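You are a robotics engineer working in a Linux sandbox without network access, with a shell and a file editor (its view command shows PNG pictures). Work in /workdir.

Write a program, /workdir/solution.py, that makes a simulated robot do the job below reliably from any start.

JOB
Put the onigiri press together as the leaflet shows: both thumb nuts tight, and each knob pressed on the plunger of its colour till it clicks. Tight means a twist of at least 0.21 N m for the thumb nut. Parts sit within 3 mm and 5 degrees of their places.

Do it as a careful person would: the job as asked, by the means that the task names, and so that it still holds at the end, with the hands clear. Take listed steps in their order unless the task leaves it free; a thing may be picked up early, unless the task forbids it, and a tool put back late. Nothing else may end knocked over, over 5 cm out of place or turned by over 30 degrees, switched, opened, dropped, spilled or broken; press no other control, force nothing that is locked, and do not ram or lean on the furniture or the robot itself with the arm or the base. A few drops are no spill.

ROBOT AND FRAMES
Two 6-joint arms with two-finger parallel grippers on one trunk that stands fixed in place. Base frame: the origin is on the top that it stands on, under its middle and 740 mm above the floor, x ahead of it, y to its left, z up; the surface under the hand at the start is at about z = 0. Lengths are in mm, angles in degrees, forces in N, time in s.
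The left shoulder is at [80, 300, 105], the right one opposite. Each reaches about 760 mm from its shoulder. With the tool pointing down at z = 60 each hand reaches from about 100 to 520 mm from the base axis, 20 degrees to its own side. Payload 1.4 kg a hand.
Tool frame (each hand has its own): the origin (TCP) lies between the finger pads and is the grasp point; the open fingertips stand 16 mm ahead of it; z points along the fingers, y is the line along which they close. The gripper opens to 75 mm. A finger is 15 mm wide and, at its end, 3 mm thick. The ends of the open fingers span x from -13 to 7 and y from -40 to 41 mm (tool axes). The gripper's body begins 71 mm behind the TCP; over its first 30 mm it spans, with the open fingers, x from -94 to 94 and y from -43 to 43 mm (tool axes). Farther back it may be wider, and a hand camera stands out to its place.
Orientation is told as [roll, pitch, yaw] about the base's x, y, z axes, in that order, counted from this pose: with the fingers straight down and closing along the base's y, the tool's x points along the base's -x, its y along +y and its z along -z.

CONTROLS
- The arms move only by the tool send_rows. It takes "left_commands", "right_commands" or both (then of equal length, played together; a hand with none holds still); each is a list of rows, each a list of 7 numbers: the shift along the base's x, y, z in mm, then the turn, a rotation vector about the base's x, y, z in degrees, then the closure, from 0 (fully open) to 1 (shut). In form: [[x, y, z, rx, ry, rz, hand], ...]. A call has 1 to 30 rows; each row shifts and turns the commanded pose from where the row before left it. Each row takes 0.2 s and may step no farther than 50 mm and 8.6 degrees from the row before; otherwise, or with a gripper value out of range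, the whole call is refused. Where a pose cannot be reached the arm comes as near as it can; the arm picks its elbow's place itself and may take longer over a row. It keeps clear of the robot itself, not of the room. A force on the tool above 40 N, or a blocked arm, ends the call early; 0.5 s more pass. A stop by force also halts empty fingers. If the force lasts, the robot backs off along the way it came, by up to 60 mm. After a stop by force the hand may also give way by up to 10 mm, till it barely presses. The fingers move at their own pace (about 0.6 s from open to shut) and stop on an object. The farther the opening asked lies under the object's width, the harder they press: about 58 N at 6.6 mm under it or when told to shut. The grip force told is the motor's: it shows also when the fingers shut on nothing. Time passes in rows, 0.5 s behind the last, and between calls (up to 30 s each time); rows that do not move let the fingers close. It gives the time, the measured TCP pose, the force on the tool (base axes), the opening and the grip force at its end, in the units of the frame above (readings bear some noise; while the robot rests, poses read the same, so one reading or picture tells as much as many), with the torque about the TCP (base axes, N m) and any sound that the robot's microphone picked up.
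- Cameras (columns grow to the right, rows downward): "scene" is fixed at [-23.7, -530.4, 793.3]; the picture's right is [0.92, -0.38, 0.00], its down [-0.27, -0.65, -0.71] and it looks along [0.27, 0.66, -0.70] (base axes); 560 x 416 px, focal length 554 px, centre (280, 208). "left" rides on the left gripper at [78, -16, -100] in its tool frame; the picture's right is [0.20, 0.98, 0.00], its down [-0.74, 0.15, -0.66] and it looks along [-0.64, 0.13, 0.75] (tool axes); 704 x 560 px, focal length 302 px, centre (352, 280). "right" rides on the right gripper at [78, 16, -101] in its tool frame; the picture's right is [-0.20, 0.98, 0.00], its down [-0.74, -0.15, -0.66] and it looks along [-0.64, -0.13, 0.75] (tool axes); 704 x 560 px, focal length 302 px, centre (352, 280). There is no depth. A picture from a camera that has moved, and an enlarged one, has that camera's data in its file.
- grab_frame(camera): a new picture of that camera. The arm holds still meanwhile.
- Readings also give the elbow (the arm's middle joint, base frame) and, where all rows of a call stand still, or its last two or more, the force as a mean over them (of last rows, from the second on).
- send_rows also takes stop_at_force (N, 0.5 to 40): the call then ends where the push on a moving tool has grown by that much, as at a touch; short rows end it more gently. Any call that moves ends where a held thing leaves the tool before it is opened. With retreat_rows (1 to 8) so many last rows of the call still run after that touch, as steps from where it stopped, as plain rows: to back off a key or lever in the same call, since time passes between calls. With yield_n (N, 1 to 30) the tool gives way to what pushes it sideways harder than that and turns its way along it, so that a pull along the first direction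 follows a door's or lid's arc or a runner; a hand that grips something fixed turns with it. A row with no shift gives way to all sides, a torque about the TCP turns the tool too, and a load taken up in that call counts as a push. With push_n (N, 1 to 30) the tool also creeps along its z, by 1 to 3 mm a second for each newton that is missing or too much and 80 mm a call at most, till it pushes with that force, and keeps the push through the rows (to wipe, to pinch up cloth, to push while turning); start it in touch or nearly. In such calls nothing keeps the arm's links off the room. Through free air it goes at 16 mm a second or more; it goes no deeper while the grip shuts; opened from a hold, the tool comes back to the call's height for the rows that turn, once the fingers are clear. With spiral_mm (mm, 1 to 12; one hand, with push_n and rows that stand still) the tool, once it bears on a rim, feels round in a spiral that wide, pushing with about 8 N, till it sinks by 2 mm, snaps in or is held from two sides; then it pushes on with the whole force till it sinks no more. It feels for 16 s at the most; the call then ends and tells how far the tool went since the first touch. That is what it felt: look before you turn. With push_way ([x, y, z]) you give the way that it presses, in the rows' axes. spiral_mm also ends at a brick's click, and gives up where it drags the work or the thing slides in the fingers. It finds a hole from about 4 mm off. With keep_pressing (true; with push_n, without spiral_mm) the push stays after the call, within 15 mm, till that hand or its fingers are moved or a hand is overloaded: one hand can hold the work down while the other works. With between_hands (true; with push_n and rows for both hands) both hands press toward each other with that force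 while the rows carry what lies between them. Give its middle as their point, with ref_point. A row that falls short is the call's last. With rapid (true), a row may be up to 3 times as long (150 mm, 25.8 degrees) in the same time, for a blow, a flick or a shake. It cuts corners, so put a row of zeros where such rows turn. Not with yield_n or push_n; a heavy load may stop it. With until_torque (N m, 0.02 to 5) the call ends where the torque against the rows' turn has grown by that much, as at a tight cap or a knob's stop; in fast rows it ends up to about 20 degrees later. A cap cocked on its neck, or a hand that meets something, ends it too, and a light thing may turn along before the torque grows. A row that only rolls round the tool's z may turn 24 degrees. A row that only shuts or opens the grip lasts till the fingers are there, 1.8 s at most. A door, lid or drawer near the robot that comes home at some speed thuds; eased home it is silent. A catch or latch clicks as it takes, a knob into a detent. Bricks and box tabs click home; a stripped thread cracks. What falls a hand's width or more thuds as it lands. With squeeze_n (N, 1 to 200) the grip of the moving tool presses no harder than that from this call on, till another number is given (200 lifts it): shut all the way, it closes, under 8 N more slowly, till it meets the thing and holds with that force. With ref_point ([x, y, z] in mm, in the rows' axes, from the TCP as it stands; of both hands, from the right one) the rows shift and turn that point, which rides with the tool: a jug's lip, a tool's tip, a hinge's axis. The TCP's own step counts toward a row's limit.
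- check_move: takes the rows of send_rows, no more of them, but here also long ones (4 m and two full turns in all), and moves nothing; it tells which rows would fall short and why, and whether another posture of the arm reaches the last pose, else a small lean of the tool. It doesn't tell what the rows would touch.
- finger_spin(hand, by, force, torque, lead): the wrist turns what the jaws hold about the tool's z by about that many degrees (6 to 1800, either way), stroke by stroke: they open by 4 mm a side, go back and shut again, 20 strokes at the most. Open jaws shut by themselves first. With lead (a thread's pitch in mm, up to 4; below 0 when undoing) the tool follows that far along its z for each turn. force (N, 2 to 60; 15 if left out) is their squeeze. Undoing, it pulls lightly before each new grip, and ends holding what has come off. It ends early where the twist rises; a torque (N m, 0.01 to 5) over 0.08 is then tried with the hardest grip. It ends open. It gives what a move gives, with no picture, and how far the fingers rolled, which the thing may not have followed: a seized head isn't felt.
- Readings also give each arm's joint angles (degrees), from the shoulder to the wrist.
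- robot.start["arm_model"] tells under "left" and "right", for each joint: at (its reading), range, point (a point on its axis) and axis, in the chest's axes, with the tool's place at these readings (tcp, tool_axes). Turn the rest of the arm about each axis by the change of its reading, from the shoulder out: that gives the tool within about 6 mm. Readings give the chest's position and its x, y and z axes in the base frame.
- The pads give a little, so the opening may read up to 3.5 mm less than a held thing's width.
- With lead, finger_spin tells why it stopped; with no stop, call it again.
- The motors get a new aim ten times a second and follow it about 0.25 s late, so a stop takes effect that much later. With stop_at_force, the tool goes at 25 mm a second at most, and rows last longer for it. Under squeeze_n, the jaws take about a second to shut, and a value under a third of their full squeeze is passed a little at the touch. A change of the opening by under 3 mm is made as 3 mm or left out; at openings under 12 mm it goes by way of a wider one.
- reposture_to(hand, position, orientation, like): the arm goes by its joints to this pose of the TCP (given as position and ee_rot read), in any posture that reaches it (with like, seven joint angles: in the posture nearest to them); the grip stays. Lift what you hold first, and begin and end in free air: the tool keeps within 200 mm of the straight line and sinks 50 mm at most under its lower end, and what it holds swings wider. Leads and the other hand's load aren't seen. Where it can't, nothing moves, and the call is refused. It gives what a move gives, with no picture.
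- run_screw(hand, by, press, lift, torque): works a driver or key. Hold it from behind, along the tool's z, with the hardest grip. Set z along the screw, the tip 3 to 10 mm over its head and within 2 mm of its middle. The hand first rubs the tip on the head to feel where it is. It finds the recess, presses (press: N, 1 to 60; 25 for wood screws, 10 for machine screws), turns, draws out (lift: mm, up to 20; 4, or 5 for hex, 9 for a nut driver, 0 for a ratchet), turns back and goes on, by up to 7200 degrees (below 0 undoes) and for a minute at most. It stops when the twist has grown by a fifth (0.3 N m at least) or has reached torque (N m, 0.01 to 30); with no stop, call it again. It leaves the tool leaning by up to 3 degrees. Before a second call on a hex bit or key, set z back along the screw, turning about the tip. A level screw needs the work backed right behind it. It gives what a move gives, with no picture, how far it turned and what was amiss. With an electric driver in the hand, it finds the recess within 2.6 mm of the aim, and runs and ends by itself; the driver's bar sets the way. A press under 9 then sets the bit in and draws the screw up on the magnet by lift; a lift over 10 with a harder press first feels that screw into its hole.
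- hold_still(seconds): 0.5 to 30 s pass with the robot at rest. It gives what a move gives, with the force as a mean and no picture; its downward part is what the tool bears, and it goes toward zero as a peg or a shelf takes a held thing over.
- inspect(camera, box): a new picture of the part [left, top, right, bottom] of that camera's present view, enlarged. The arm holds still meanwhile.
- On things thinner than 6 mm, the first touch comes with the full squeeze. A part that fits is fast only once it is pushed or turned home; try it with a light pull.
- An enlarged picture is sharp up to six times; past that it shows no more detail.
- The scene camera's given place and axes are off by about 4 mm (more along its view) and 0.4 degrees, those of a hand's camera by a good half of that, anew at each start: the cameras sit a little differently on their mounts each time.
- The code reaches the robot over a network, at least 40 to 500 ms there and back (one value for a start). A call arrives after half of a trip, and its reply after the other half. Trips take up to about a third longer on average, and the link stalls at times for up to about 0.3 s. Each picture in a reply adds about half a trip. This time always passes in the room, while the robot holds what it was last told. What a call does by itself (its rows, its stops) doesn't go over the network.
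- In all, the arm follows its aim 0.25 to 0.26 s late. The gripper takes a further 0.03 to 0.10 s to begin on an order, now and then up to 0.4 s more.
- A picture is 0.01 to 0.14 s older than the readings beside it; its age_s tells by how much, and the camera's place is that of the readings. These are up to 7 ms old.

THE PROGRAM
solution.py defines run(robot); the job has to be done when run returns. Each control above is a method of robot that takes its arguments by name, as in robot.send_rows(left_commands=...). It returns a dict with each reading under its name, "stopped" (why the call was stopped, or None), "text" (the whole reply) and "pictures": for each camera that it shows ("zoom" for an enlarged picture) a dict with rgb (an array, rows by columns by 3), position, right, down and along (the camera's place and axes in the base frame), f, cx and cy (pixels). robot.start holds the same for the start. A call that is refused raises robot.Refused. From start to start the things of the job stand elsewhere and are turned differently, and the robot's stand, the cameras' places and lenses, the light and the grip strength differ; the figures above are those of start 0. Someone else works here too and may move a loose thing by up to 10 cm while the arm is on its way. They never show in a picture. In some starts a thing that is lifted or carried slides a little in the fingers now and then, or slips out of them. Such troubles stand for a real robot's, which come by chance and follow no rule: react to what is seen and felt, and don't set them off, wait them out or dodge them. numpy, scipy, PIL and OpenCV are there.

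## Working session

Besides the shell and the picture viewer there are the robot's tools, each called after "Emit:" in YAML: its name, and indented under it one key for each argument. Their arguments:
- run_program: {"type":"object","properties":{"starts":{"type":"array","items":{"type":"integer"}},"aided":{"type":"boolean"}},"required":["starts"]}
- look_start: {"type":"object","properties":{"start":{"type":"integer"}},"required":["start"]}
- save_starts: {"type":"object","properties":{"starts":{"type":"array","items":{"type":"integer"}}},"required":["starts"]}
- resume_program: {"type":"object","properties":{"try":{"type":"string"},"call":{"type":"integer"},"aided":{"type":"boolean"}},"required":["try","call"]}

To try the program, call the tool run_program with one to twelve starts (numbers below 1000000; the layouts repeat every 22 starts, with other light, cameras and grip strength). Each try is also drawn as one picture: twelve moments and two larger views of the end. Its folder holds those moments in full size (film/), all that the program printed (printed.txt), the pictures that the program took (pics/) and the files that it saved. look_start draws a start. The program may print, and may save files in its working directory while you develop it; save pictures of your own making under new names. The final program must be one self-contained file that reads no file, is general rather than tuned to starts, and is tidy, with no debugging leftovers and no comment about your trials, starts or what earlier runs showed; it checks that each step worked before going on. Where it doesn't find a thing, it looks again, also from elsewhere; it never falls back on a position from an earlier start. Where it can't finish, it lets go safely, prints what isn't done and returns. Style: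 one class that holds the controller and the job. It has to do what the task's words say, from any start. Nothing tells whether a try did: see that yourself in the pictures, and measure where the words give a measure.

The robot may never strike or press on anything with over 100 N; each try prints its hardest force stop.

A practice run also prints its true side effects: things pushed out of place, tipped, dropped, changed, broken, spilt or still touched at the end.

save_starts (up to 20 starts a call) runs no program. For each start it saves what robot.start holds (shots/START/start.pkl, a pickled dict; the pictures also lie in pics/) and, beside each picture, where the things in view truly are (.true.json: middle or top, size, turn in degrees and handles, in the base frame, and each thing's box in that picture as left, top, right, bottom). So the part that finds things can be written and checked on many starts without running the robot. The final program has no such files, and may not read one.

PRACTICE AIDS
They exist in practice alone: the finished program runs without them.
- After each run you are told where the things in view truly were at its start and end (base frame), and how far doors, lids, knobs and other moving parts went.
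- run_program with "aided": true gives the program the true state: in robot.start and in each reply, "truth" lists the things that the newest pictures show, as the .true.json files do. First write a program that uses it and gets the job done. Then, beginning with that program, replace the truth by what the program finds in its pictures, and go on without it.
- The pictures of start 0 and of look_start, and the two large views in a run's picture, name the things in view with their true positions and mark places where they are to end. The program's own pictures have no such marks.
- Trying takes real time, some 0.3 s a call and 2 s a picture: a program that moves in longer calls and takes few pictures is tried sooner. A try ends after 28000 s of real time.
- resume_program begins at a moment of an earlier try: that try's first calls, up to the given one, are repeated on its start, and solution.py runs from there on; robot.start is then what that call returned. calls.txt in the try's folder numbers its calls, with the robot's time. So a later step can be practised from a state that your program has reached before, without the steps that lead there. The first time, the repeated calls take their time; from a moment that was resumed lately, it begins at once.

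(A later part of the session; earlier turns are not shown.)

```bash
cd /workdir; cat s/c_vision.py
```

```text
# ---------------------------------------------------------------- pictures

COLOUR_CELLS = 56, 44, 12


def make_view(picture):
    """A picture with its lens and the pose of its camera as the motors read it."""
    axes = Rotation.from_matrix(np.stack([picture[key] for key in ('right', 'down', 'along')], 1))
    return Record(rgb=np.asarray(picture['rgb']), f=picture['f'], cache={},
                  centre=np.array([picture['cx'], picture['cy']], float),
                  read=frame(picture['position'], axes.as_matrix()))


def shrunk(view, factor):
    if factor == 1:
        return view
    if factor not in view.cache:
        rgb = cv2.resize(view.rgb, None, fx=1 / factor, fy=1 / factor, interpolation=cv2.INTER_AREA)
        view.cache[factor] = Record(rgb=rgb, f=view.f / factor, centre=view.centre / factor, cache={})
    return view.cache[factor]


def pixels(view, points):
    return points[..., :2] / np.maximum(points[..., 2:], 1) * view.f + view.centre


def in_picture(view, points, border=3):
    spots = pixels(view, points)
    size = np.array(view.rgb.shape[1::-1])
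    return (points[:, 2] > 20) & (spots > border).all(1) & (spots < size - border).all(1)


def hidden(points, faces):
    """Which points lie behind one of the triangles, all in the camera's axes."""
    normal = np.cross(faces[:, 1] - faces[:, 0], faces[:, 2] - faces[:, 0])
    offset = (normal * faces[:, 0]).sum(1)
    front = offset < -1e-6
    faces, normal = faces[front], normal[front] / offset[front, None]
    points = np.float32(points - 0.4 * unit(points))
    behind = points @ np.float32(normal.T) > 1
    for i in range(3):
        behind &= points @ np.float32(np.cross(faces[:, i], faces[:, (i + 1) % 3]).T) <= 0
    return behind.any(1)


def edge_points(view, mesh, pose, cover):
    """Points along the visible edges, their normals in the picture, which are mere creases, and their share."""
    ends = place(pose, mesh.edges[:, :2])
    normals = mesh.edges[:, 2:] @ pose[:3, :3].T
    facing = (normals * ends.sum(1)[:, None]).sum(2) < 0
    crease = facing.all(1) & ((normals[:, 0] * normals[:, 1]).sum(1) < 0.82)
    drawn = np.flatnonzero(((facing[:, 0] != facing[:, 1]) | crease) & (ends[:, :, 2] > 20).all(1))
    spans = np.diff(pixels(view, ends[drawn]), axis=1)[:, 0]
    reach = np.r_[0, np.cumsum(length(spans))]
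    marks = np.arange(2, reach[-1], max(4, reach[-1] / 900))
    which = np.searchsorted(reach, marks) - 1
    along = ((marks - reach[which]) / length(spans)[which])[:, None]
    points = mesh.edges[drawn[which], 0] * (1 - along) + mesh.edges[drawn[which], 1] * along
    seen = place(pose, points)
    own = ~hidden(seen, place(pose, mesh.faces))
    shown = own & in_picture(view, seen)
    shown[shown] = ~hidden(seen[shown], cover)
    share = (seen[shown, 2] ** 2).sum() / max((seen[own, 2] ** 2).sum(), 1)
    return points[shown], unit(spans[which[shown], ::-1] * [1, -1]), crease[drawn[which[shown]]], share


def edge_strength(view, spots, normals):
    """The change of colour across each normal, at a row of spots for each."""
    if 'slopes' not in view.cache:
        lab = cv2.cvtColor(np.float32(view.rgb) / 255, cv2.COLOR_RGB2Lab) * np.float32([0.7, 1, 1])
        lab = cv2.GaussianBlur(lab, (0, 0), 0.8)
        slopes = np.array([cv2.Sobel(lab, -1, 1, 0), cv2.Sobel(lab, -1, 0, 1)]) / 8
        dimness, calm = 36 / lab[..., 0].mean(), 0.45 / np.median(length(slopes[0, ::4, ::4]) + 0.01)
        view.cache['slopes'] = slopes * np.float32(np.clip(min(dimness, calm), 1, 2.4))
    across, down = [cv2.remap(slope, np.float32(spots - 0.5), None, cv2.INTER_LINEAR)
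                    for slope in view.cache['slopes']]
    return length(across * normals[:, None, :1] + down * normals[:, None, 1:])


def best_shift(view, spots, normals, radius):
    """The shift in the picture that lays the spots on edges best."""
    steps = np.arange(-int(radius), int(radius) + 1)
    shifts = np.stack(np.meshgrid(steps, steps), -1).reshape(-1, 2)
    score = np.tanh(edge_strength(view, spots[:, None] + shifts, normals) / 4).mean(0)
    return shifts[np.argmax(score - 0.04 * (length(shifts) / radius) ** 2)]


def nearest_edges(view, spots, normals, radius):
    """How far along its normal each spot lies from an edge, and how clear that edge is."""
    steps = np.arange(-radius - 1, radius + 1.1, 0.5)
    rows = spots[:, None] + steps[:, None] * normals[:, None]
    sideways = (normals[:, ::-1] * [1, -1])[:, None]
    strength = np.mean([edge_strength(view, rows + side * sideways, normals)
                        for side in (-1.5, 0, 1.5)], 0)
    before, here, after = strength[:, :-2], strength[:, 1:-1], strength[:, 2:]
    peak = (here >= before) & (here > after)
    best = np.argmax(peak * np.tanh(here / 6) * np.exp(-0.7 * (steps[1:-1] / radius) ** 2), 1)
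    pick = np.arange(len(best)), best
    bend = np.minimum(before[pick] - 2 * here[pick] + after[pick], -1e-6)
    between = 0.25 * (before[pick] - after[pick]) / bend * peak[pick]
    return steps[best + 1] + between, np.tanh(here[pick] / 4) ** 2 * peak[pick]


def fit_edges(view, mesh, guess, spread, cover):
    """Lays a mesh on the picture's edges, from a guess of its pose with this covariance.

    Gives the pose in the camera's axes, the picture's own evidence as an information matrix and
    vector about the guess, the share of edges in view and the share of those that were found.
    """
    middle = mesh.edges[:, 0].mean(0)
    moves = adjoint(frame(-middle))[:3]
    doubt = 2.5 * np.sqrt(np.linalg.eigvalsh(moves @ spread @ moves.T)[-1])
    scale = view.f / max(length(place(guess, middle)), 60)
    doubt, fine = doubt * scale, 2 if scale > 4.8 else 1
    rounds = [(factor, radius) for factor, least in ((4, 40), (2, 16)) for radius in (6, 4)
              if doubt > least and factor > fine]
    rounds += [(fine, radius) for radius in ((5, 3, 2, 2) if rounds else (6, 4, 3, 2, 2))]
    prior, pose = np.linalg.inv(spread + 1e-6 * np.eye(6)), guess
    for number, (factor, radius) in enumerate(rounds):
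        small = shrunk(view, factor)
        points, normals, creases, share = edge_points(small, mesh, pose, cover)
        if len(points) < 10:
            return None
        goals = pixels(small, place(pose, points))
        if number == 0 and doubt > 3:
            goals = goals + best_shift(small, goals[::2], normals[::2], min(doubt / factor, 22))
        misses, clarity = nearest_edges(small, goals, normals, radius)
        goals = goals + misses[:, None] * normals
        for step in range(4):
            seen = place(pose, points)
            errors = ((goals - pixels(small, seen)) * normals).sum(1)
            slope = np.c_[normals, -(normals * seen[:, :2]).sum(1) / seen[:, 2]] * small.f / seen[:, 2:]
            slope = slope @ pose[:3, :3]
            slope = np.c_[slope, np.radians(np.cross(points, slope))]
            weights = clarity / (1 + (4 * (errors if step else misses) / radius) ** 2) / 4
            information = slope.T @ (slope * weights[:, None])
            offset = gap(guess, pose)
            pull = slope.T @ (weights * errors)
            pose = pose @ twisted(np.linalg.solve(information + prior, pull - prior @ offset))
    found, counts = np.sqrt(clarity) * (abs(errors) < 1.2), np.where(creases, 0.35, 1)
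    thirds = [np.average(found[third], weights=counts[third])
              for third in np.array_split(np.argsort(points[:, 0]), 3)]
    return Record(pose=pose, information=information, pull=pull + information @ offset, share=share,
                  quality=0.7 * np.mean(thirds) + 0.3 * min(thirds), points=points, errors=errors)


def paint_maps(view):
    """For each paint, how much every pixel looks like it, from 0 to 1."""
    if 'paints' not in view.cache:
        smooth = cv2.GaussianBlur(np.float32(view.rgb) / 255, (0, 0), 1)
        hue, rich, bright = cv2.split(cv2.cvtColor(smooth, cv2.COLOR_RGB2HSV))
        hue = np.where(hue > 270, hue - 360, hue)

        def ramp(values, *marks):
            return np.float32(np.interp(values, marks, (0, 1, 1, 0)[:len(marks)]))

        lit = ramp(bright, 0.06, 0.14)
        view.cache['paints'] = {
            'red': ramp(hue, -40, -25, 8, 16) * ramp(rich, 0.12, 0.25) * lit,
            'pink': ramp(hue, -75, -55, -6, 4) * ramp(rich, 0.05, 0.14) * lit,
            'yellow': ramp(hue + 25 * np.minimum(rich, 0.9), 48, 56, 85, 95) * ramp(rich, 0.2, 0.4) * lit,
            'green': ramp(hue, 65, 85, 150, 170) * ramp(rich, 0.08, 0.2) * lit,
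            'wood': ramp(hue, 18, 36, 54, 66) * ramp(rich, 0.1, 0.2, 0.62, 0.75) * lit,
            'grey': 1 - ramp(rich * (bright + 0.1), 0.1, 0.2) * lit,
        }
        view.cache['paints']['grey'] *= 1 - ramp(bright, 0.7, 0.85)
    return view.cache['paints']


def fill(canvas, triangles, value=1):
    for corners in np.int32(np.clip(triangles, -2000, 4000) * 4):
        cv2.fillConvexPoly(canvas, corners, int(value), shift=2)
    return canvas


def silhouette(view, faces):
    """The pixels that triangles in the camera's axes cover."""
    faces = faces[(faces[:, :, 2] > 5).all(1)]
    return fill(np.zeros(view.rgb.shape[:2], np.uint8), pixels(view, faces) - 0.5)


def paint_samples(view, mesh, pose, cover):
    """Pixels (row, column) spread over the mesh's visible faces, and the paint that each should show."""
    painted = mesh.paint != ''
    faces, paints = place(pose, mesh.faces[painted]), mesh.paint[painted]
    sizes = -(np.cross(faces[:, 1] - faces[:, 0], faces[:, 2] - faces[:, 0]) * unit(faces.mean(1))).sum(1)
    random = np.random.default_rng(0)
    which = random.choice(len(faces), 300, p=np.maximum(sizes, 0) / np.maximum(sizes, 0).sum())
    points = (faces[which] * random.dirichlet((1, 1, 1), 300)[:, :, None]).sum(1)
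    shown = in_picture(view, points) & ~hidden(points, np.concatenate([cover, place(pose, mesh.faces)]))
    return [((row, column), paint) for (column, row), paint
            in zip(pixels(view, points[shown]).astype(int), paints[which[shown]])]


def candidates(view, camera, part, blocked, count=3):
    """Upright poses on the table at which the part would explain the picture's colours.

    The picture is mapped onto a level plane through the part, where its template is slid and turned.
    """
    scale, eye = 4 if part.kind in ('base', 'bar') else 2, camera[:3, 3]
    painted = ~np.isin(part.mesh.paint, ['', 'grey'] if part.kind == 'plate' else [''])
    faces, paints = part.mesh.faces[painted], part.mesh.paint[painted]
    radius, level = length(faces[..., :2]).max(), min(faces[..., 2].max(), 20)
    corner, size = np.array([-80.0, -320.0]), (760 // scale, 1160 // scale)
    lens = np.array([[view.f, 0, view.centre[0] - 0.5], [0, view.f, view.centre[1] - 0.5], [0, 0, 1]])
    mapping = lens @ camera[:3, :3].T @ np.c_[scale * np.eye(3)[:, :2], np.r_[corner, level] - eye]

    def from_above(image):
        return cv2.warpPerspective(np.float32(image), mapping, size,
                                   flags=cv2.INTER_LINEAR | cv2.WARP_INVERSE_MAP)

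    columns, rows = np.meshgrid(np.arange(size[0]), np.arange(size[1]))
    depth = mapping[2, 0] * columns + mapping[2, 1] * rows + mapping[2, 2]
    free = from_above(blocked == 0) * (depth > 40) * (depth < 600)
    weight = view.rgb.max(2) / np.median(view.rgb.max(2)) * 0.7 if part.kind == 'bar' else 1
    maps = {paint: from_above(paint_maps(view)[paint] * weight) * free for paint in dict.fromkeys(paints)}
    if part.kind in ('base', 'bar'):
        windows = [cv2.boundingRect(np.uint8(free > 0.5))]
    else:
        central = maps[paints[len(paints) // 2]]
        blobs = cv2.morphologyEx(np.uint8(central > 0.5), cv2.MORPH_OPEN, np.ones((2, 2)))
        windows = [blob[:4] for blob in cv2.connectedComponentsWithStats(blobs)[2][1:] if blob[4] > 90]
    period = part.period
    yaws = np.arange(0, period or 1, 4 if radius > 100 else 8 if radius > 60 else 15)
    found = []
    for left, top, width, height in windows:
        if min(width, height) < 5:
            continue
        middle = corner + scale * np.array([left + width / 2, top + height / 2])
        centre = faces[..., 2].mean()
        anchor = eye[:2] + (middle - eye[:2]) * (eye[2] - centre) / (eye[2] - level)
        for yaw in yaws:
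            points = place(flat(*anchor, yaw=yaw), faces) - eye
            stretch = (level - eye[2]) / np.minimum(points[..., 2:], -30)
            spots = (eye[:2] + points[..., :2] * stretch - middle) / scale
            half = np.int32(abs(spots).max((0, 1))) + 5
            labels = np.zeros(2 * half[::-1] + 1, np.uint8)
            for label, paint in enumerate(maps, 1):
                fill(labels, spots[paints == paint] + half, label)
            offsets = scale * (np.indices(labels.shape[::-1]).T - half)
            holes = np.any([length(offsets - polar(x, yaw)) < 5 for x in (-PITCH, 0, PITCH)], 0)
            low = np.maximum([left, top] - half, 0)
            crop = np.s_[low[1]:top + height + half[1], low[0]:left + width + half[0]]

            def total(image, template):
                return cv2.filter2D(np.float32(image[crop]), -1, np.float32(template) / template.sum(),
                                    borderType=cv2.BORDER_CONSTANT)

            score = 0
            for label, paint in enumerate(maps, 1):
                inside = np.uint8(labels == label)
                around = cv2.dilate(inside, np.ones((16 // scale + 1,) * 2)) - inside
                shown = total(free, inside)
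                others = [around, holes] if part.kind == 'bar' else [around]
                score += total(maps[paint], inside) / np.maximum(shown, 0.6) - np.max(
                    [total(maps[paint], other) / np.maximum(total(free, other), 0.5) for other in others], 0)
            _, best, _, spot = cv2.minMaxLoc(score / len(maps))
            moved = (corner + scale * (low + spot) - middle) * (eye[2] - centre) / (eye[2] - level)
            found.append((best, anchor + moved, yaw))
    chosen = []
    for score, spot, yaw in sorted(found, key=lambda entry: -entry[0]):
        alike = [length(spot - other) < 25 and abs((yaw - turn + period / 2) % (period or 1) - period / 2) < 25
                 for _, other, turn in chosen]
        if score > {'bar': 0.12, 'base': 0.25}.get(part.kind, 0.5) and len(chosen) < count and not any(alike):
            chosen.append((score, spot, yaw))
    return [(score, flat(*spot, yaw=yaw)) for score, spot, yaw in chosen]


def colour_bins(rgb):
    """The cell of a histogram over two hues and brightness that each colour falls in."""
    red, green, blue = np.log(np.moveaxis(np.float32(rgb), -1, 0) + 8)
    cells = (red - green) * 16 + 20, (blue - green) * 12 + 28, (red + green + blue - 6) * 1.1
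    return np.ravel_multi_index(np.int32(cells), COLOUR_CELLS, mode='clip')


def colour_chances(counts):
    smooth = gaussian_filter(np.reshape(counts, COLOUR_CELLS).astype(float), 0.8).ravel()
    return smooth / max(smooth.sum(), 1)


def surface_points(part, count=220):
    """Points spread over a part, with their normals and paints, and which are seen from which side."""
    faces, random = part.mesh.faces, np.random.default_rng(0)
    normals = np.cross(faces[:, 1] - faces[:, 0], faces[:, 2] - faces[:, 0])
    areas = np.cumsum(length(normals))
    which = np.searchsorted(areas, (np.arange(count) + 0.5) / count * areas[-1])
    points = (faces[which] * random.dirichlet((1, 1, 1), count)[:, :, None]).sum(1)
    sides = unit(random.normal(size=(300, 3)))
    shown = [~hidden(points - eye, faces - eye) | (((eye - points) * normals[which]).sum(1) < 0)
             for eye in part.middle + 300 * sides]
    return Record(points=points - part.middle, normals=unit(normals[which]), sides=sides,
                  paints=np.unique(part.mesh.paint, return_inverse=True)[1][which], shown=np.array(shown))


def colour_scores(views, surface, poses):
    """How well the views' colours bear out each of these poses of a part's middle."""
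    total = 0
    for view in views:
        seen = inverse(view.pose) @ poses
        side = -unit(np.einsum('ni,nij->nj', seen[:, :3, 3], seen[:, :3, :3]))
        weights = np.maximum(side @ surface.normals.T, 0) * surface.shown[(side @ surface.sides.T).argmax(1)]
        size = np.array(view.evidence.shape[:0:-1])
        spots = np.int32(np.clip(pixels(view, spread_out(seen, surface.points)), 0, size - 1))
        total += (weights * view.evidence[surface.paints, spots[..., 1], spots[..., 0]]).mean(1)
    return 5 * total / len(views)


def likely_poses(views, part, spot, count=8):
    """Different poses near the spot that explain the views' colours, climbed to from random ones."""
    random, surface = np.random.default_rng(1), surface_points(part)
    size = length(surface.points).max()

    def nudged(poses, shift, turn):
        poses = poses.copy()
        turns = Rotation.from_rotvec(random.normal(0, turn, (len(poses), 3)), degrees=True)
        poses[:, :3, :3] = turns.as_matrix() @ poses[:, :3, :3]
        poses[:, :3, 3] += random.normal(0, shift, (len(poses), 3))
        poses[:, 2, 3] -= np.minimum(spread_out(poses, surface.points)[..., 2].min(1), 0)
        return poses

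    rests = [frame(turn=(turn, 0, 0)) for turn in (0, 0, 0, 90, 180)]
    level = np.array([flat(*spot, yaw) @ rest @ flat(yaw=spin) for rest in rests
                      for yaw, spin in random.uniform(0, 360, (800, 2))])
    poses = np.concatenate([nudged(level, 0.35 * size + 4, turn) for turn in (3, 35)])
    scores = np.concatenate([colour_scores(views, surface, some) for some in np.split(poses, 8)])
    best = np.argsort(-scores)[:400]
    poses, scores = poses[best], scores[best]
    for scale in np.geomspace(1, 0.12, 70):
        others = nudged(poses, scale * (3 + size / 12), scale * 600 / (size + 20))
        other_scores = colour_scores(views, surface, others)
        better = other_scores > scores
        poses[better], scores[better] = others[better], other_scores[better]
    found, shapes = [], []
    for i in np.argsort(-scores)[:200]:
        shape = place(poses[i], part.corners - part.middle)
        if len(found) < count and all(other.query(shape)[0].mean() > 3.5 for other in shapes):
            found.append(poses[i] @ frame(-part.middle))
            shapes.append(KDTree(shape))
    return found


def fit_views(views, part, pose, doubts=(1, 0.5, 0.2)):
    """Lays a part on the edges in several views. Gives its pose and the share of edges that were found."""
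    axes = adjoint(frame(part.middle))
    turn = min(250 / length(part.corners - part.middle).max(), 8)
    for doubt in doubts:
        spread = axes @ np.diag(np.square(doubt * np.repeat([3, turn], 3))) @ axes.T
        fits = [fit_edges(view, part.mesh, inverse(view.pose) @ pose, spread, view.cover) for view in views]
        fits = [fit for fit in fits if fit and fit.share > 0.15]
        if len(fits) < 2:
            return pose, 0
        information, pull = np.linalg.inv(spread), 0
        for fit in fits:
            soften = np.linalg.inv(np.eye(6) + fit.information * 0.7 ** 2)
            information, pull = information + soften @ fit.information, pull + soften @ fit.pull
        pose = pose @ twisted(np.linalg.solve(information, pull))
    return pose, np.average([fit.quality for fit in fits], weights=[fit.share for fit in fits])
```

```bash
cd /workdir; cat s/d_arm.py s/e_room.py
```

```text
# ---------------------------------------------------------------- the left arm

ARM_FOOT = np.array([60.0, 300.0, 0.0])
SHOULDER_AT = np.array([20.0, 105.0])
UPPER_ARM, FOREARM, FOREARM_BEND, WRIST = 264.0, 252.2, 13.76, 74.0
TCP_FROM_WRIST = np.array([44.0, 0.0, 166.3])
ARM_JOINTS = [0, 1, 3, 4, 5, 6]
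PARKED = np.array([0.0, -15.0, 75.0, 80.0, 90.0, 0.0])
STIFFNESS = np.array([80.0, 80.0, 80.0, 8.0, 8.0, 6.0])  # N m per radian

# What the readings miss: joint offsets, the sag of three joints, a twist of the arm's foot, and a
# twist of the tool that holds only near the present posture.
OFFSETS, SAG, FOOT, LOCAL = slice(0, 6), slice(6, 9), slice(9, 15), slice(15, 21)
ERROR_MEAN = np.r_[np.zeros(6), 0.06, 0.0, 0.35, 0, 0, -1, 0, -0.9, 0, np.zeros(6)]
ERROR_SPREAD = np.r_[0.4, 0.8, 1.2, 2.3, 1.4, 2.6, 0.06, 0.15, 0.25, 5, 2.5, 2.5, 0.2, 0.3, 0.1,
                     [0.5] * 3, [0.2] * 3]


def link_ends(joints):
    """The elbow, the forearm's end and the wrist as (reach, height), for joint angles (..., 6)."""
    upper = joints[..., 1]
    slopes = np.radians([upper, upper + joints[..., 2] - FOREARM_BEND, joints[..., 1:4].sum(-1)])
    links = [size * np.stack([np.sin(slope), np.cos(slope)], -1)
             for size, slope in zip((UPPER_ARM, FOREARM, WRIST), slopes)]
    return SHOULDER_AT + np.cumsum(links, 0)


def tool_poses(joints):
    """The tool's poses for joint angles (n, 6)."""
    swing = Rotation.from_euler('z', -joints[:, :1], degrees=True)
    angles = np.c_[joints[:, 1:4].sum(1) - 180, joints[:, 4] - 90, joints[:, 5]]
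    poses = np.tile(np.eye(4), (len(joints), 1, 1))
    poses[:, :3, :3] = (swing * Rotation.from_euler('YXZ', angles, degrees=True)).as_matrix() @ DOWN
    reach, height = link_ends(joints)[2].T
    poses[:, :3, 3] = (ARM_FOOT + swing.apply(np.c_[reach, 0 * reach, height])
                       + poses[:, :3, :3] @ TCP_FROM_WRIST)
    return poses


def joint_angles(poses):
    """The joint angles for tool poses (n, 4, 4), elbow up, and straight if the arm is too short."""
    wrist = poses[:, :3, 3] - poses[:, :3, :3] @ TCP_FROM_WRIST - ARM_FOOT
    swing = -np.arctan2(wrist[:, 1], wrist[:, 0])
    hand = Rotation.from_euler('z', swing[:, None]).as_matrix() @ poses[:, :3, :3] @ DOWN
    pitch = np.pi + np.arctan2(hand[:, 0, 2], hand[:, 2, 2])
    tilt = np.pi / 2 - np.arcsin(np.clip(hand[:, 1, 2], -1, 1))
    roll = np.arctan2(hand[:, 1, 0], hand[:, 1, 1])
    reach = length(wrist[:, :2]) - SHOULDER_AT[0] - WRIST * np.sin(pitch)
    height = wrist[:, 2] - SHOULDER_AT[1] - WRIST * np.cos(pitch)
    cosine = (reach ** 2 + height ** 2 - UPPER_ARM ** 2 - FOREARM ** 2) / (2 * UPPER_ARM * FOREARM)
    bend = np.arccos(np.clip(cosine, -1, 1))
    upper = np.arctan2(reach, height) - np.arctan2(FOREARM * np.sin(bend), UPPER_ARM + FOREARM * cosine)
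    elbow = bend + np.radians(FOREARM_BEND)
    return np.degrees(np.c_[swing, upper, elbow, pitch - upper - elbow, tilt, roll])


def wrist_balls(poses):
    """For tool poses (n, 4, 4), the centres of balls round the wrist's motors, and their radii."""
    wrist = poses[:, :3, 3] - poses[:, :3, :3] @ TCP_FROM_WRIST
    across = unit(np.cross(UP, wrist - ARM_FOOT))
    outward = unit(np.cross(poses[:, :3, 2], across))
    back = np.cross(outward, across)
    steps = np.stack([48 * outward, 75 * outward, 40 * (outward + back), WRIST * back], 1)
    return wrist[:, None] + steps, np.array([35, 36, 36, 45])


def joint_errors(joints, errors):
    """How far the true joint angles lie from the readings: offsets, and sag under the arm's weight."""
    elbow, forearm, wrist = link_ends(joints)[..., 0]
    tool = tool_poses(joints)
    hand = length(place(inverse(frame(ARM_FOOT)), (tool @ [-40, 0, -100, 1])[:, :3])[:, :2])
    weights = np.array([13, 10, 7, 9])[:, None] / 1000
    levers = np.array([(SHOULDER_AT[0] + elbow) / 2, (elbow + forearm) / 2, wrist, hand])
    torques = [(weights * (levers - pivot))[first:].sum(0)
               for first, pivot in enumerate((SHOULDER_AT[0], elbow, forearm))]
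    deviation = np.tile(errors[OFFSETS], (len(joints), 1))
    deviation[:, 1:4] += np.transpose(torques) * errors[SAG]
    return deviation


def foot_error(errors):
    return frame(ARM_FOOT) @ twisted(errors[FOOT]) @ frame(-ARM_FOOT)


def true_poses(joints, errors):
    """Where the tool truly is when the motors read these joint angles."""
    return foot_error(errors) @ tool_poses(joints + joint_errors(joints, errors)) @ twisted(errors[LOCAL])


def motor_angles(poses, errors):
    """The readings of the joints at which the tool truly has these poses."""
    true = joint_angles(inverse(foot_error(errors)) @ np.asarray(poses) @ inverse(twisted(errors[LOCAL])))
    return true - joint_errors(true, errors)


def yielding(joints, point, force):
    """How far the soft joints give way when a point of the tool presses down with this force."""
    heights = (tool_poses(joints + np.r_[np.zeros((1, 6)), 0.1 * np.eye(6)]) @ np.r_[point, 1])[:, 2]
    levers = (heights[1:] - heights[0]) / np.radians(0.1) / 1000
    return np.degrees(force * levers / STIFFNESS)


# ---------------------------------------------------------------- room to move, and ways to grip

LEAFLET_LEAN = 36
ROBOT_BLOCKS = np.array([block(60, 300, 0, 14, half=(36, 100)), block(60, 300, 0, 60, 42), block(60, 300, 60, 130, 48), block(60, 300, 130, 300, 26),
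                         block(60, -300, 0, 400, 95), block(0, 0, 0, 65, 54), block(0, 0, 65, 125, 42), block(-25, 0, 125, 220, 42),
                         block(-75, 0, 220, 400, 60)])
ROBOT_FEET = joined(prism(circle(42) + (60, 300), 0, 130, ''), prism(rectangle(36, 100) + (60, 300), 0, 14, ''),
                    prism(circle(54), 0, 125, '')).faces
AVOIDED_BLOCKS = np.array([block(60, 300, 0, 400, 72), block(60, 300, 0, 72, 34, (9, 78)),
                           block(0, 0, 0, 400, 62)])

# For each kind: the height at which it is gripped, the point between the pads that goes there,
# and the shifts of the grip along the part.
GRIPS = {'plate': (6, (0, 0, 12), (0, -30, 30)), 'bar': (6, (0, 0, 12), (0, -32, 32, -63, 63)),
         'ring': (25, (-3, 0, 5), ()), 'plunger': (56, (-3, 0, 4), ()),
         'nut': (12, (-2, 0, 8), ()), 'knob': (21.5, (-2, 0, 5), ())}
LYING = {'ring': 90, 'plunger': 102, 'nut': 90, 'knob': 80}  # the lean of a part that lies on its side


def block_distances(points, blocks):
    """How far each point (..., 3) lies outside the nearest of the blocks."""
    beyond = abs(points[..., None, :] - blocks[:, :3]) - blocks[:, 3:6]
    level = beyond[..., :2]
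    outside = np.stack([length(np.maximum(level, 0)) + np.minimum(level.max(-1), 0) - blocks[:, 6],
                        beyond[..., 2]], -1)
    return (length(np.maximum(outside, 0)) + np.minimum(outside.max(-1), 0)).min(-1)


def table_grid():
    """Points all over the table within the arm's reach."""
    grid = np.array([(x, y, 15) for x in range(20, 600, 45) for y in range(-260, 800, 45)], float)
    return grid[(length(grid - ARM_FOOT) < 660) & (block_distances(grid, ROBOT_BLOCKS) > 25)]


def gripper_balls(opening):
    """Balls (x, y, z, radius) that outline the gripper and its camera, in the tool's axes."""
    balls = []
    for z in (16, 11, 5, -2, -10, -20, -30, -40, -50):
        back, thick = np.interp(z, (-50, -6, 16), (-56, -21, -5.5)), np.interp(z, (-50, -6, 16), (24, 8, 3))
        balls += [(x, side * (opening / 2 + y), z, 0) for side in (-1, 1) for y in (0, thick)
                  for x in np.linspace(back, 6, 3 if z > -25 else 5)]
    wide = max(opening / 2 + 25, 43) - 8
    balls += [(x, y, -60, 8) for x in np.linspace(-86, -2, 7) for y in np.linspace(-wide, wide, 7)]
    balls += [(x, y, -71, 8) for x in np.linspace(-86, -2, 5) for y in (-35, 0, 35)]
    balls += [(80, -16, -101, 17), (55, -13, -101, 8), (30, -10, -101, 8), (5, -6, -101, 8), (-78, 0, -85, 18)]
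    balls += [(-44, 0, z, 32) for z in (-95, -120, -145, -170)]
    return np.array(balls, float)


def spread_out(poses, points):
    """The points (m, 3) placed by each of the poses (n, 4, 4)."""
    poses = np.asarray(poses)
    return points @ poses[:, :3, :3].transpose(0, 2, 1) + poses[:, None, :3, 3]


def lowest(poses, balls):
    """For each pose, the height of the lowest of the balls."""
    return (spread_out(poses, balls[:, :3])[..., 2] - balls[:, 3]).min(1)


def elbow_room(poses):
    """Roughly how far each tool pose lies outside the zone round its own body that the robot avoids."""
    balls = gripper_balls(75)[::2]
    return (block_distances(spread_out(poses, balls[:, :3]), AVOIDED_BLOCKS) - balls[:, 3]).min(1)


def part_balls(part):
    """Points that outline a part, as balls in its own axes."""
    points = [part.corners[::max(len(part.corners) // 70, 1)]]
    for x, y, z, a, b, height, radius in part.blocks:
        levels = np.linspace(z - height, z + height, int(height // 6) + 2)
        around = circle(radius, 8) if radius else [(u, v) for u in np.linspace(-a, a, 23) for v in (-b, 0, b)]
        points.append([(x + u, y + v, level) for u, v in around for level in levels])
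    points = np.concatenate(points)
    return np.c_[points, np.zeros(len(points))]


def closing_lines(part):
    """The lines across the part: the jaws' axes (y closes), the width, and how far the contacts are offset."""
    height, _, shifts = GRIPS[part.kind]
    if part.kind in ('plate', 'bar'):
        return [(flat(shift, 0, height, yaw), 2 * part.blocks[0, 4], 0) for yaw in (0, 180) for shift in shifts]
    if part.kind == 'ring':
        corners, yaws = np.add(lobes(part.shape), [0, 0, 4]), range(0, 360, 10 if part.period else 15)
    elif part.kind == 'nut':
        corners, yaws = np.c_[circle(15.5, 8), np.zeros(8)], np.arange(22.5, 380, 15)
    else:
        corners, yaws = np.array([(0, 0, part.blocks[-1, 6])]), range(0, 360, 15)
    lines = []
    for yaw in yaws:
        along, across = polar(1, yaw), polar(1, yaw + 90)
        reaches = [corners[:, :2] @ (side * across) + corners[:, 2] for side in (1, -1)]
        touches = [corners[reach > reach.max() - 0.3, :2] @ along for reach in reaches]
        low, high = max(map(min, touches)), min(map(max, touches))
        middle = along * (low + high) / 2 + across * (reaches[0].max() - reaches[1].max()) / 2
        if low - high < 8:
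            lines.append((flat(*middle, height, yaw), reaches[0].max() + reaches[1].max(), max(low - high, 0)))
    if part.kind == 'plunger':
        return lines + [(flat(z=18) @ jaws, width, skew) for jaws, width, skew in lines]
    return lines + [(frame(part.middle, (turn, 0, 0)), 2 * part.middle[2], 0) for turn in (90, -90)]


def grips(part):
    """All ways to grip the part, as arrays: the tool's pose in the part's axes, tilted about the closing line."""
    height, pads, _ = GRIPS[part.kind]
    lines, rows = closing_lines(part), []
    for tilt, shallow in product(range(-180, 180, 5), (False, True)):
        if shallow and (abs(tilt) < 35 or pads[2] > 10):
            continue
        tool = frame(turn=(0, -tilt, 0)) @ frame(turn=DOWN) @ frame((0, 0, -12) if shallow else np.negative(pads))
        tips = place(tool, [(6, 0, 16), (-5.5, 0, 16)])[:, 2].min() + height
        tool = flat(z=max(2.5 - tips, 0) * (abs(tilt) < 60)) @ tool
        for jaws, width, skew in lines:
            square = part.period > 0 and skew < 0.3 and jaws[2, 2] > 0.5
            cost = length(jaws[:2, 3]) / 50 + skew / 3 + shallow + 1.5 * (jaws[2, 3] > height)
            rows.append((jaws @ tool, jaws, width, tilt if jaws[2, 2] > 0.5 else 180, square, cost))
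    return Record(**dict(zip(('pose', 'jaws', 'width', 'tilt', 'square', 'cost'), map(np.array, zip(*rows)))))


def chosen(ways, index):
    """One of the ways, or some of them."""
    return Record(**{key: values[index] for key, values in vars(ways).items()})
```

```bash
cd /workdir; cat s/f_belief.py
```

```text
# ---------------------------------------------------------------- the controller and the job

ON_TABLE = np.array([1, 1, 0.01, 0.01, 0.01, 1])
Trouble = RuntimeError


def read_pose(reply, hand='left'):
    turn = Rotation.from_euler('xyz', reply[hand + '_ee_rot'], degrees=True)
    return frame(reply[hand + '_position'], turn.as_matrix() @ DOWN)


def closure_for(opening):
    return float(np.clip(1 - opening / 75.5, 0, 1))


def rows_through(poses, closure):
    """The robot's rows that lead from the first pose through the others."""
    return [[*map(float, (end - start)[:3, 3]), *map(float, rotation_vector(end[:3, :3] @ start[:3, :3].T)),
             closure] for start, end in zip(poses, poses[1:])]


class PressAssembler:
    """Finds the parts, keeps one Kalman filter over them and the arm's errors, and does the job."""

    def __init__(self, robot):
        self.robot, self.reply = robot, robot.start
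        self.command, self.closure = read_pose(robot.start), 0.0
        self.limits = np.array(robot.start['arm_model']['left']['range'], float)[ARM_JOINTS]
        self.limits[2, 0] = FOREARM_BEND + 12
        self.lens = make_view(robot.start['pictures']['left'])
        self.frame_size = np.array(self.lens.rgb.shape[1::-1], float)
        self.mount = inverse(self.command) @ self.lens.read
        self.leaflet, self.reached, self.visited = 520, 0, []
        self.width, self.snapped, self.halt, self.work_area = 0, False, None, None
        self.parts, self.pictures, self.view = make_parts(), 0, None
        self.colours = {paint: np.zeros(np.prod(COLOUR_CELLS)) for part in self.parts.values()
                        for paint in np.unique(part.mesh.paint)}
        self.base, self.plate, self.bar = [self.parts[name] for name in ('base', 'mould plate', 'guide bar')]
        self.tool = Record(joints=joint_angles(self.command[None])[0])
        self.camera = Record(parent=self.tool, pose=self.mount)
        self.nodes = [self.camera, *self.parts.values()]
        self.errors = ERROR_MEAN.copy()
        for number, node in enumerate(self.nodes):
            node.slot = slice(len(self.errors) + 6 * number, len(self.errors) + 6 * number + 6)
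        spread = np.r_[ERROR_SPREAD, [2] * 3, [0.13] * 3, np.zeros(6 * len(self.parts))]
        self.covariance = np.diag(spread ** 2)
        self.follow(self.command)

    # ------------------------------------------------------------ what is believed

    def follow(self, reading):
        """Takes in a new reading of the tool's pose."""
        joints = joint_angles(reading[None])
        kept = np.exp(-length(joints[0] - self.tool.joints) / 40)
        self.errors[LOCAL] *= kept
        self.covariance[LOCAL] *= kept
        self.covariance[:, LOCAL] *= kept
        self.covariance[LOCAL, LOCAL] += np.diag((1 - kept ** 2) * ERROR_SPREAD[LOCAL] ** 2)
        self.tool.joints, self.tool.reading = joints[0], reading
        self.tool.true = self.tool.slope = None

    def locate(self, node):
        """A node's true pose, and how that twists with the filter's state."""
        slope = np.zeros((6, len(self.covariance)))
        if node is None:
            return np.eye(4), slope
        if node is self.tool:
            joints = node.joints[None]
            if node.true is None:
                node.true = true_poses(joints, self.errors)[0]
            if node.slope is None:
                for i, nudge in enumerate(0.01 * np.eye(len(self.errors))):
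                    slope[:, i] = gap(node.true, true_poses(joints, self.errors + nudge)[0]) / 0.01
                node.slope = slope
            return node.true, node.slope
        pose, slope = self.locate(node.parent)
        slope = adjoint(inverse(node.pose)) @ slope
        slope[:, node.slot] += np.eye(6)
        return pose @ node.pose, slope

    def relate(self, origin, node):
        """The same in the axes of another node."""
        (start, start_slope), (end, end_slope) = self.locate(origin), self.locate(node)
        pose = inverse(start) @ end
        return pose, end_slope - adjoint(inverse(pose)) @ start_slope

    def where(self, node, origin=None):
        if origin is not None:
            return inverse(self.where(origin)) @ self.where(node)
        if node is self.tool:
            return self.locate(node)[0]
        return node.pose if node.parent is None else self.where(node.parent) @ node.pose

    def learn(self, slope, information, pull):
        """The filter's update from evidence on one twist."""
        shared = self.covariance @ slope.T
        gain = shared @ np.linalg.inv(np.eye(6) + information @ slope @ shared)
        step = gain @ pull
        self.covariance -= gain @ information @ shared.T
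        self.covariance = (self.covariance + self.covariance.T) / 2
        self.errors += step[:len(self.errors)]
        self.tool.true = None
        for node in self.nodes:
            if node.pose is not None:
                node.pose = node.pose @ twisted(step[node.slot])

    def spread_of(self, part, sizes):
        """The covariance of a part's twist, for doubts of these sizes along its parent's axes."""
        axes = adjoint(frame(turn=part.pose[:3, :3].T))
        return axes @ np.diag(np.square(sizes)) @ axes.T

    def loosen(self, part, sizes):
        self.covariance[part.slot, part.slot] += self.spread_of(part, sizes)

    def assume(self, part, parent, pose, sizes):
        """Forgets what was known of a part and takes it to be at this pose."""
        part.parent, part.pose, part.absence = parent, pose, 0
        self.covariance[part.slot] = self.covariance[:, part.slot] = 0
        self.loosen(part, sizes)

    def attach(self, part, parent, sizes):
        """From now on the part moves with this parent."""
        change = np.eye(len(self.covariance))
        part.pose, change[part.slot] = self.relate(parent, part)
        part.parent = parent
        self.covariance = change @ self.covariance @ change.T
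        self.loosen(part, sizes)

    def constrain(self, part, origin, pose, weights, axes=np.eye(4)):
        """Learns that a part has this pose in the origin's axes, as firmly along each axis as the weights say."""
        twists = adjoint(inverse(axes))
        information = twists.T @ np.diag(weights) @ twists
        present, slope = self.relate(origin, part)
        self.learn(slope, information, information @ gap(present, pose))

    def known(self):
        return [part for part in self.parts.values() if part.sure]

    # ------------------------------------------------------------ seeing

    def cover(self, part, middle):
        """The triangles that may hide a part with this middle, in the camera's axes."""
        faces = [place(inverse(self.camera.pose), gripper_faces(self.reply['left_opening']))]
        size = length(part.corners - part.middle).max()
        for other in self.known():
            if other is not part:
                pose = self.where(other, self.camera)
                centre, other_size = place(pose, other.middle), length(other.corners - other.middle).max()
                apart = length(unit(centre) - unit(middle))
                if apart < 1.3 * (size / length(middle) + other_size / length(centre)):
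                    faces.append(place(pose, other.mesh.faces))
        return np.concatenate(faces)

    def measure(self, view, part, slack):
        """Fits a part in the view, starting where it is believed to be, give or take the slack."""
        guess, slope = self.relate(self.camera, part)
        if in_picture(view, place(guess, part.corners)).mean() < 0.15:
            return None
        cover = self.cover(part, place(guess, part.middle))
        spread = slope @ self.covariance @ slope.T + self.spread_of(part, slack)
        fit = fit_edges(view, part.mesh, guess, spread, cover)
        if fit is None:
            return None
        fit.samples, maps = paint_samples(view, part.mesh, fit.pose, cover), paint_maps(view)
        fit.colour = sum(maps[paint][spot] for spot, paint in fit.samples) / max(len(fit.samples), 1)
        enough = fit.share > (0.1 if part.parent is self.tool else 0.25) and len(fit.points) > 20
        fit.good = enough and fit.quality > 0.5 and fit.colour > 0.45
        fit.fair = fit.good or enough and fit.quality > 0.42 and fit.quality + fit.colour / 2 > 0.76
        middle = place(fit.pose, part.middle)
        ray = unit(middle) @ fit.pose[:3, :3]
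        width = np.ptp(pixels(view, place(fit.pose, fit.points)), axis=0).mean()
        floor = np.diag([0.15 ** 2] * 6)
        floor[:3, :3] += np.outer(ray, ray) * (length(middle) * (0.002 + 0.6 / width)) ** 2
        soften = np.linalg.inv(np.eye(6) + fit.information @ floor)
        fit.slope, fit.information, fit.pull = slope, soften @ fit.information, soften @ fit.pull
        return fit

    def accept(self, part, fit, slack):
        """Learns from a fit. If it is a surprise, the part has moved, and not the camera."""
        def surprise():
            spread = fit.slope @ self.covariance @ fit.slope.T
            weighed = np.linalg.solve(np.eye(6) + fit.information @ spread, fit.pull)
            return weighed @ spread @ weighed

        fit.surprise = surprise()
        if fit.surprise > 16:
            self.loosen(part, 3 * np.asarray(slack))
        self.learn(fit.slope, fit.information, fit.pull)

    def slacks(self, part):
        """How far a part usually shifts unseen, and how far after a mishap, along its parent's axes."""
        if part.parent is self.tool:
            return np.array([[1.5, 0.3, 1.5, 1, 3, 1], [5, 1, 5, 3, 12, 6]])
        if part.parent is self.base:
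            return np.array([0.5 * ON_TABLE, [3, 3, 3, 4, 4, 6]])
        return np.array([2 * ON_TABLE, 8 * ON_TABLE])

    def track(self, view):
        """Refines all known parts from the view, marks those that are gone, and gives the fits."""
        fits, gone = {}, []
        for part in sorted(self.known(), key=lambda part: part.parent is self.tool):
            slack, wide = self.slacks(part)
            fit = self.measure(view, part, slack)
            if fit and fit.quality < 0.6 and fit.share > 0.4:
                other = self.measure(view, part, wide)
                if other and other.good and other.share > 0.4 and other.quality > max(fit.quality + 0.15, 0.65):
                    self.loosen(part, wide)
                    fit = other
            self.note(view, part, fit)  # DEV
            if fit and fit.fair:
                self.accept(part, fit, slack)
                self.note_colours(view, fit)
                fits[part.name], part.seen, part.absence = fit, self.pictures, 0
            elif fit and fit.share > 0.25:
                part.absence += fit.share * (fit.quality < 0.3 and fit.pose[2, 3] < 400)
                if fit.share > 0.7 and fit.pose[2, 3] < 400 and part.parent is None and part is not self.base:
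                    gone.append(part)
        for part in gone if len(gone) <= max(len(fits), 1) else []:
            part.sure, part.score = False, 0
        return fits

    def note_colours(self, view, fit):
        """Remembers how the paints look in this light."""
        if fit.good and fit.share > 0.6 and fit.quality > 0.66:
            spots, paints = zip(*fit.samples)
            for cell, paint in zip(colour_bins([view.rgb[spot] for spot in spots]), paints):
                self.colours[paint][cell] += 1

    def detect(self, view):
        """Searches the table in the view for the parts that are not known for sure."""
        for kinds in (['base'], ['plate'], ['bar'], ['ring', 'plunger', 'knob', 'nut']):
            camera = self.where(self.camera)
            wanted = [part for part in self.parts.values() if part.kind in kinds and not part.sure]
            if not wanted:
                continue
            faces = [place(self.where(part, self.camera), part.mesh.faces) for part in self.known()
                     if self.base.sure or part.parent is not self.base]
            faces.append(place(inverse(self.camera.pose), gripper_faces(self.reply['left_opening'])))
            blocked = silhouette(view, np.concatenate(faces))
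            finds = [find for part in {(part.kind, part.shape): part for part in wanted}.values()
                     for find in self.sightings(view, part, candidates(view, camera, part, blocked))]
            finds += [find for part in wanted if part.pose is not None
                      for find in self.sightings(view, part, [(0, part.pose)]) if find.sure]
            for find in sorted(finds, key=lambda find: -find.score):
                def near(part):
                    return part.pose is not None and length((self.where(part) - find.pose)[:2, 3]) < 28

                twins = [part for part in wanted
                         if (part.kind, part.shape) == (find.part.kind, find.part.shape) and not part.sure]
                rivals = [part for part in self.parts.values() if near(part) and part.parent is None]
                if not twins or any(part.sure or part.score > find.score for part in rivals):
                    continue
                part = min(twins, key=lambda part: (not near(part), part.score))
                if find.score > part.score or find.sure:
                    self.assume(part, None, find.pose, 4 * ON_TABLE)
                    part.score = find.score
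                    fit = self.measure(view, part, 0 * ON_TABLE) if find.sure and not part.fallen else None
                    if fit and fit.fair:
                        self.loosen(part, 20 * ON_TABLE)
                        self.learn(fit.slope, fit.information, fit.pull)
                        part.sure = True

    def sightings(self, view, part, guesses):
        """Those of the guessed poses, each with its colours' contrast, near which the view shows the part."""
        before, covariance = dict(vars(part)), self.covariance.copy()
        camera, finds = self.where(self.camera), []
        for contrast, pose in guesses:
            self.assume(part, None, pose, 5 * ON_TABLE * [1, 1, 1, 1, 1, 1 if contrast else 2])
            fit = self.measure(view, part, 0 * ON_TABLE)
            self.note(view, part, fit, contrast)  # DEV
            if fit and (fit.good or fit.fair and fit.quality > 0.75 and len(fit.points) > 120):
                seen = place(camera @ fit.pose, part.middle) - camera[:3, 3]
                middle = camera[:3, 3] + seen * (place(pose, part.middle)[2] - camera[2, 3]) / seen[2]
                clear = fit.share > 0.88 and fit.quality > 0.66 and len(fit.points) > 45
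                yaw = heading(camera @ fit.pose)
                if part is self.base:
                    yaw, clear = yaw % 180 - 180, fit.share > 0.5 and fit.quality > 0.72 - fit.share / 5
                finds.append(Record(part=part, pose=flat(*middle[:2], yaw=yaw),
                                    score=(fit.quality + contrast) * (0.5 + 0.5 * fit.share), sure=clear))
        vars(part).update(before)
        self.covariance = covariance
        return finds
```

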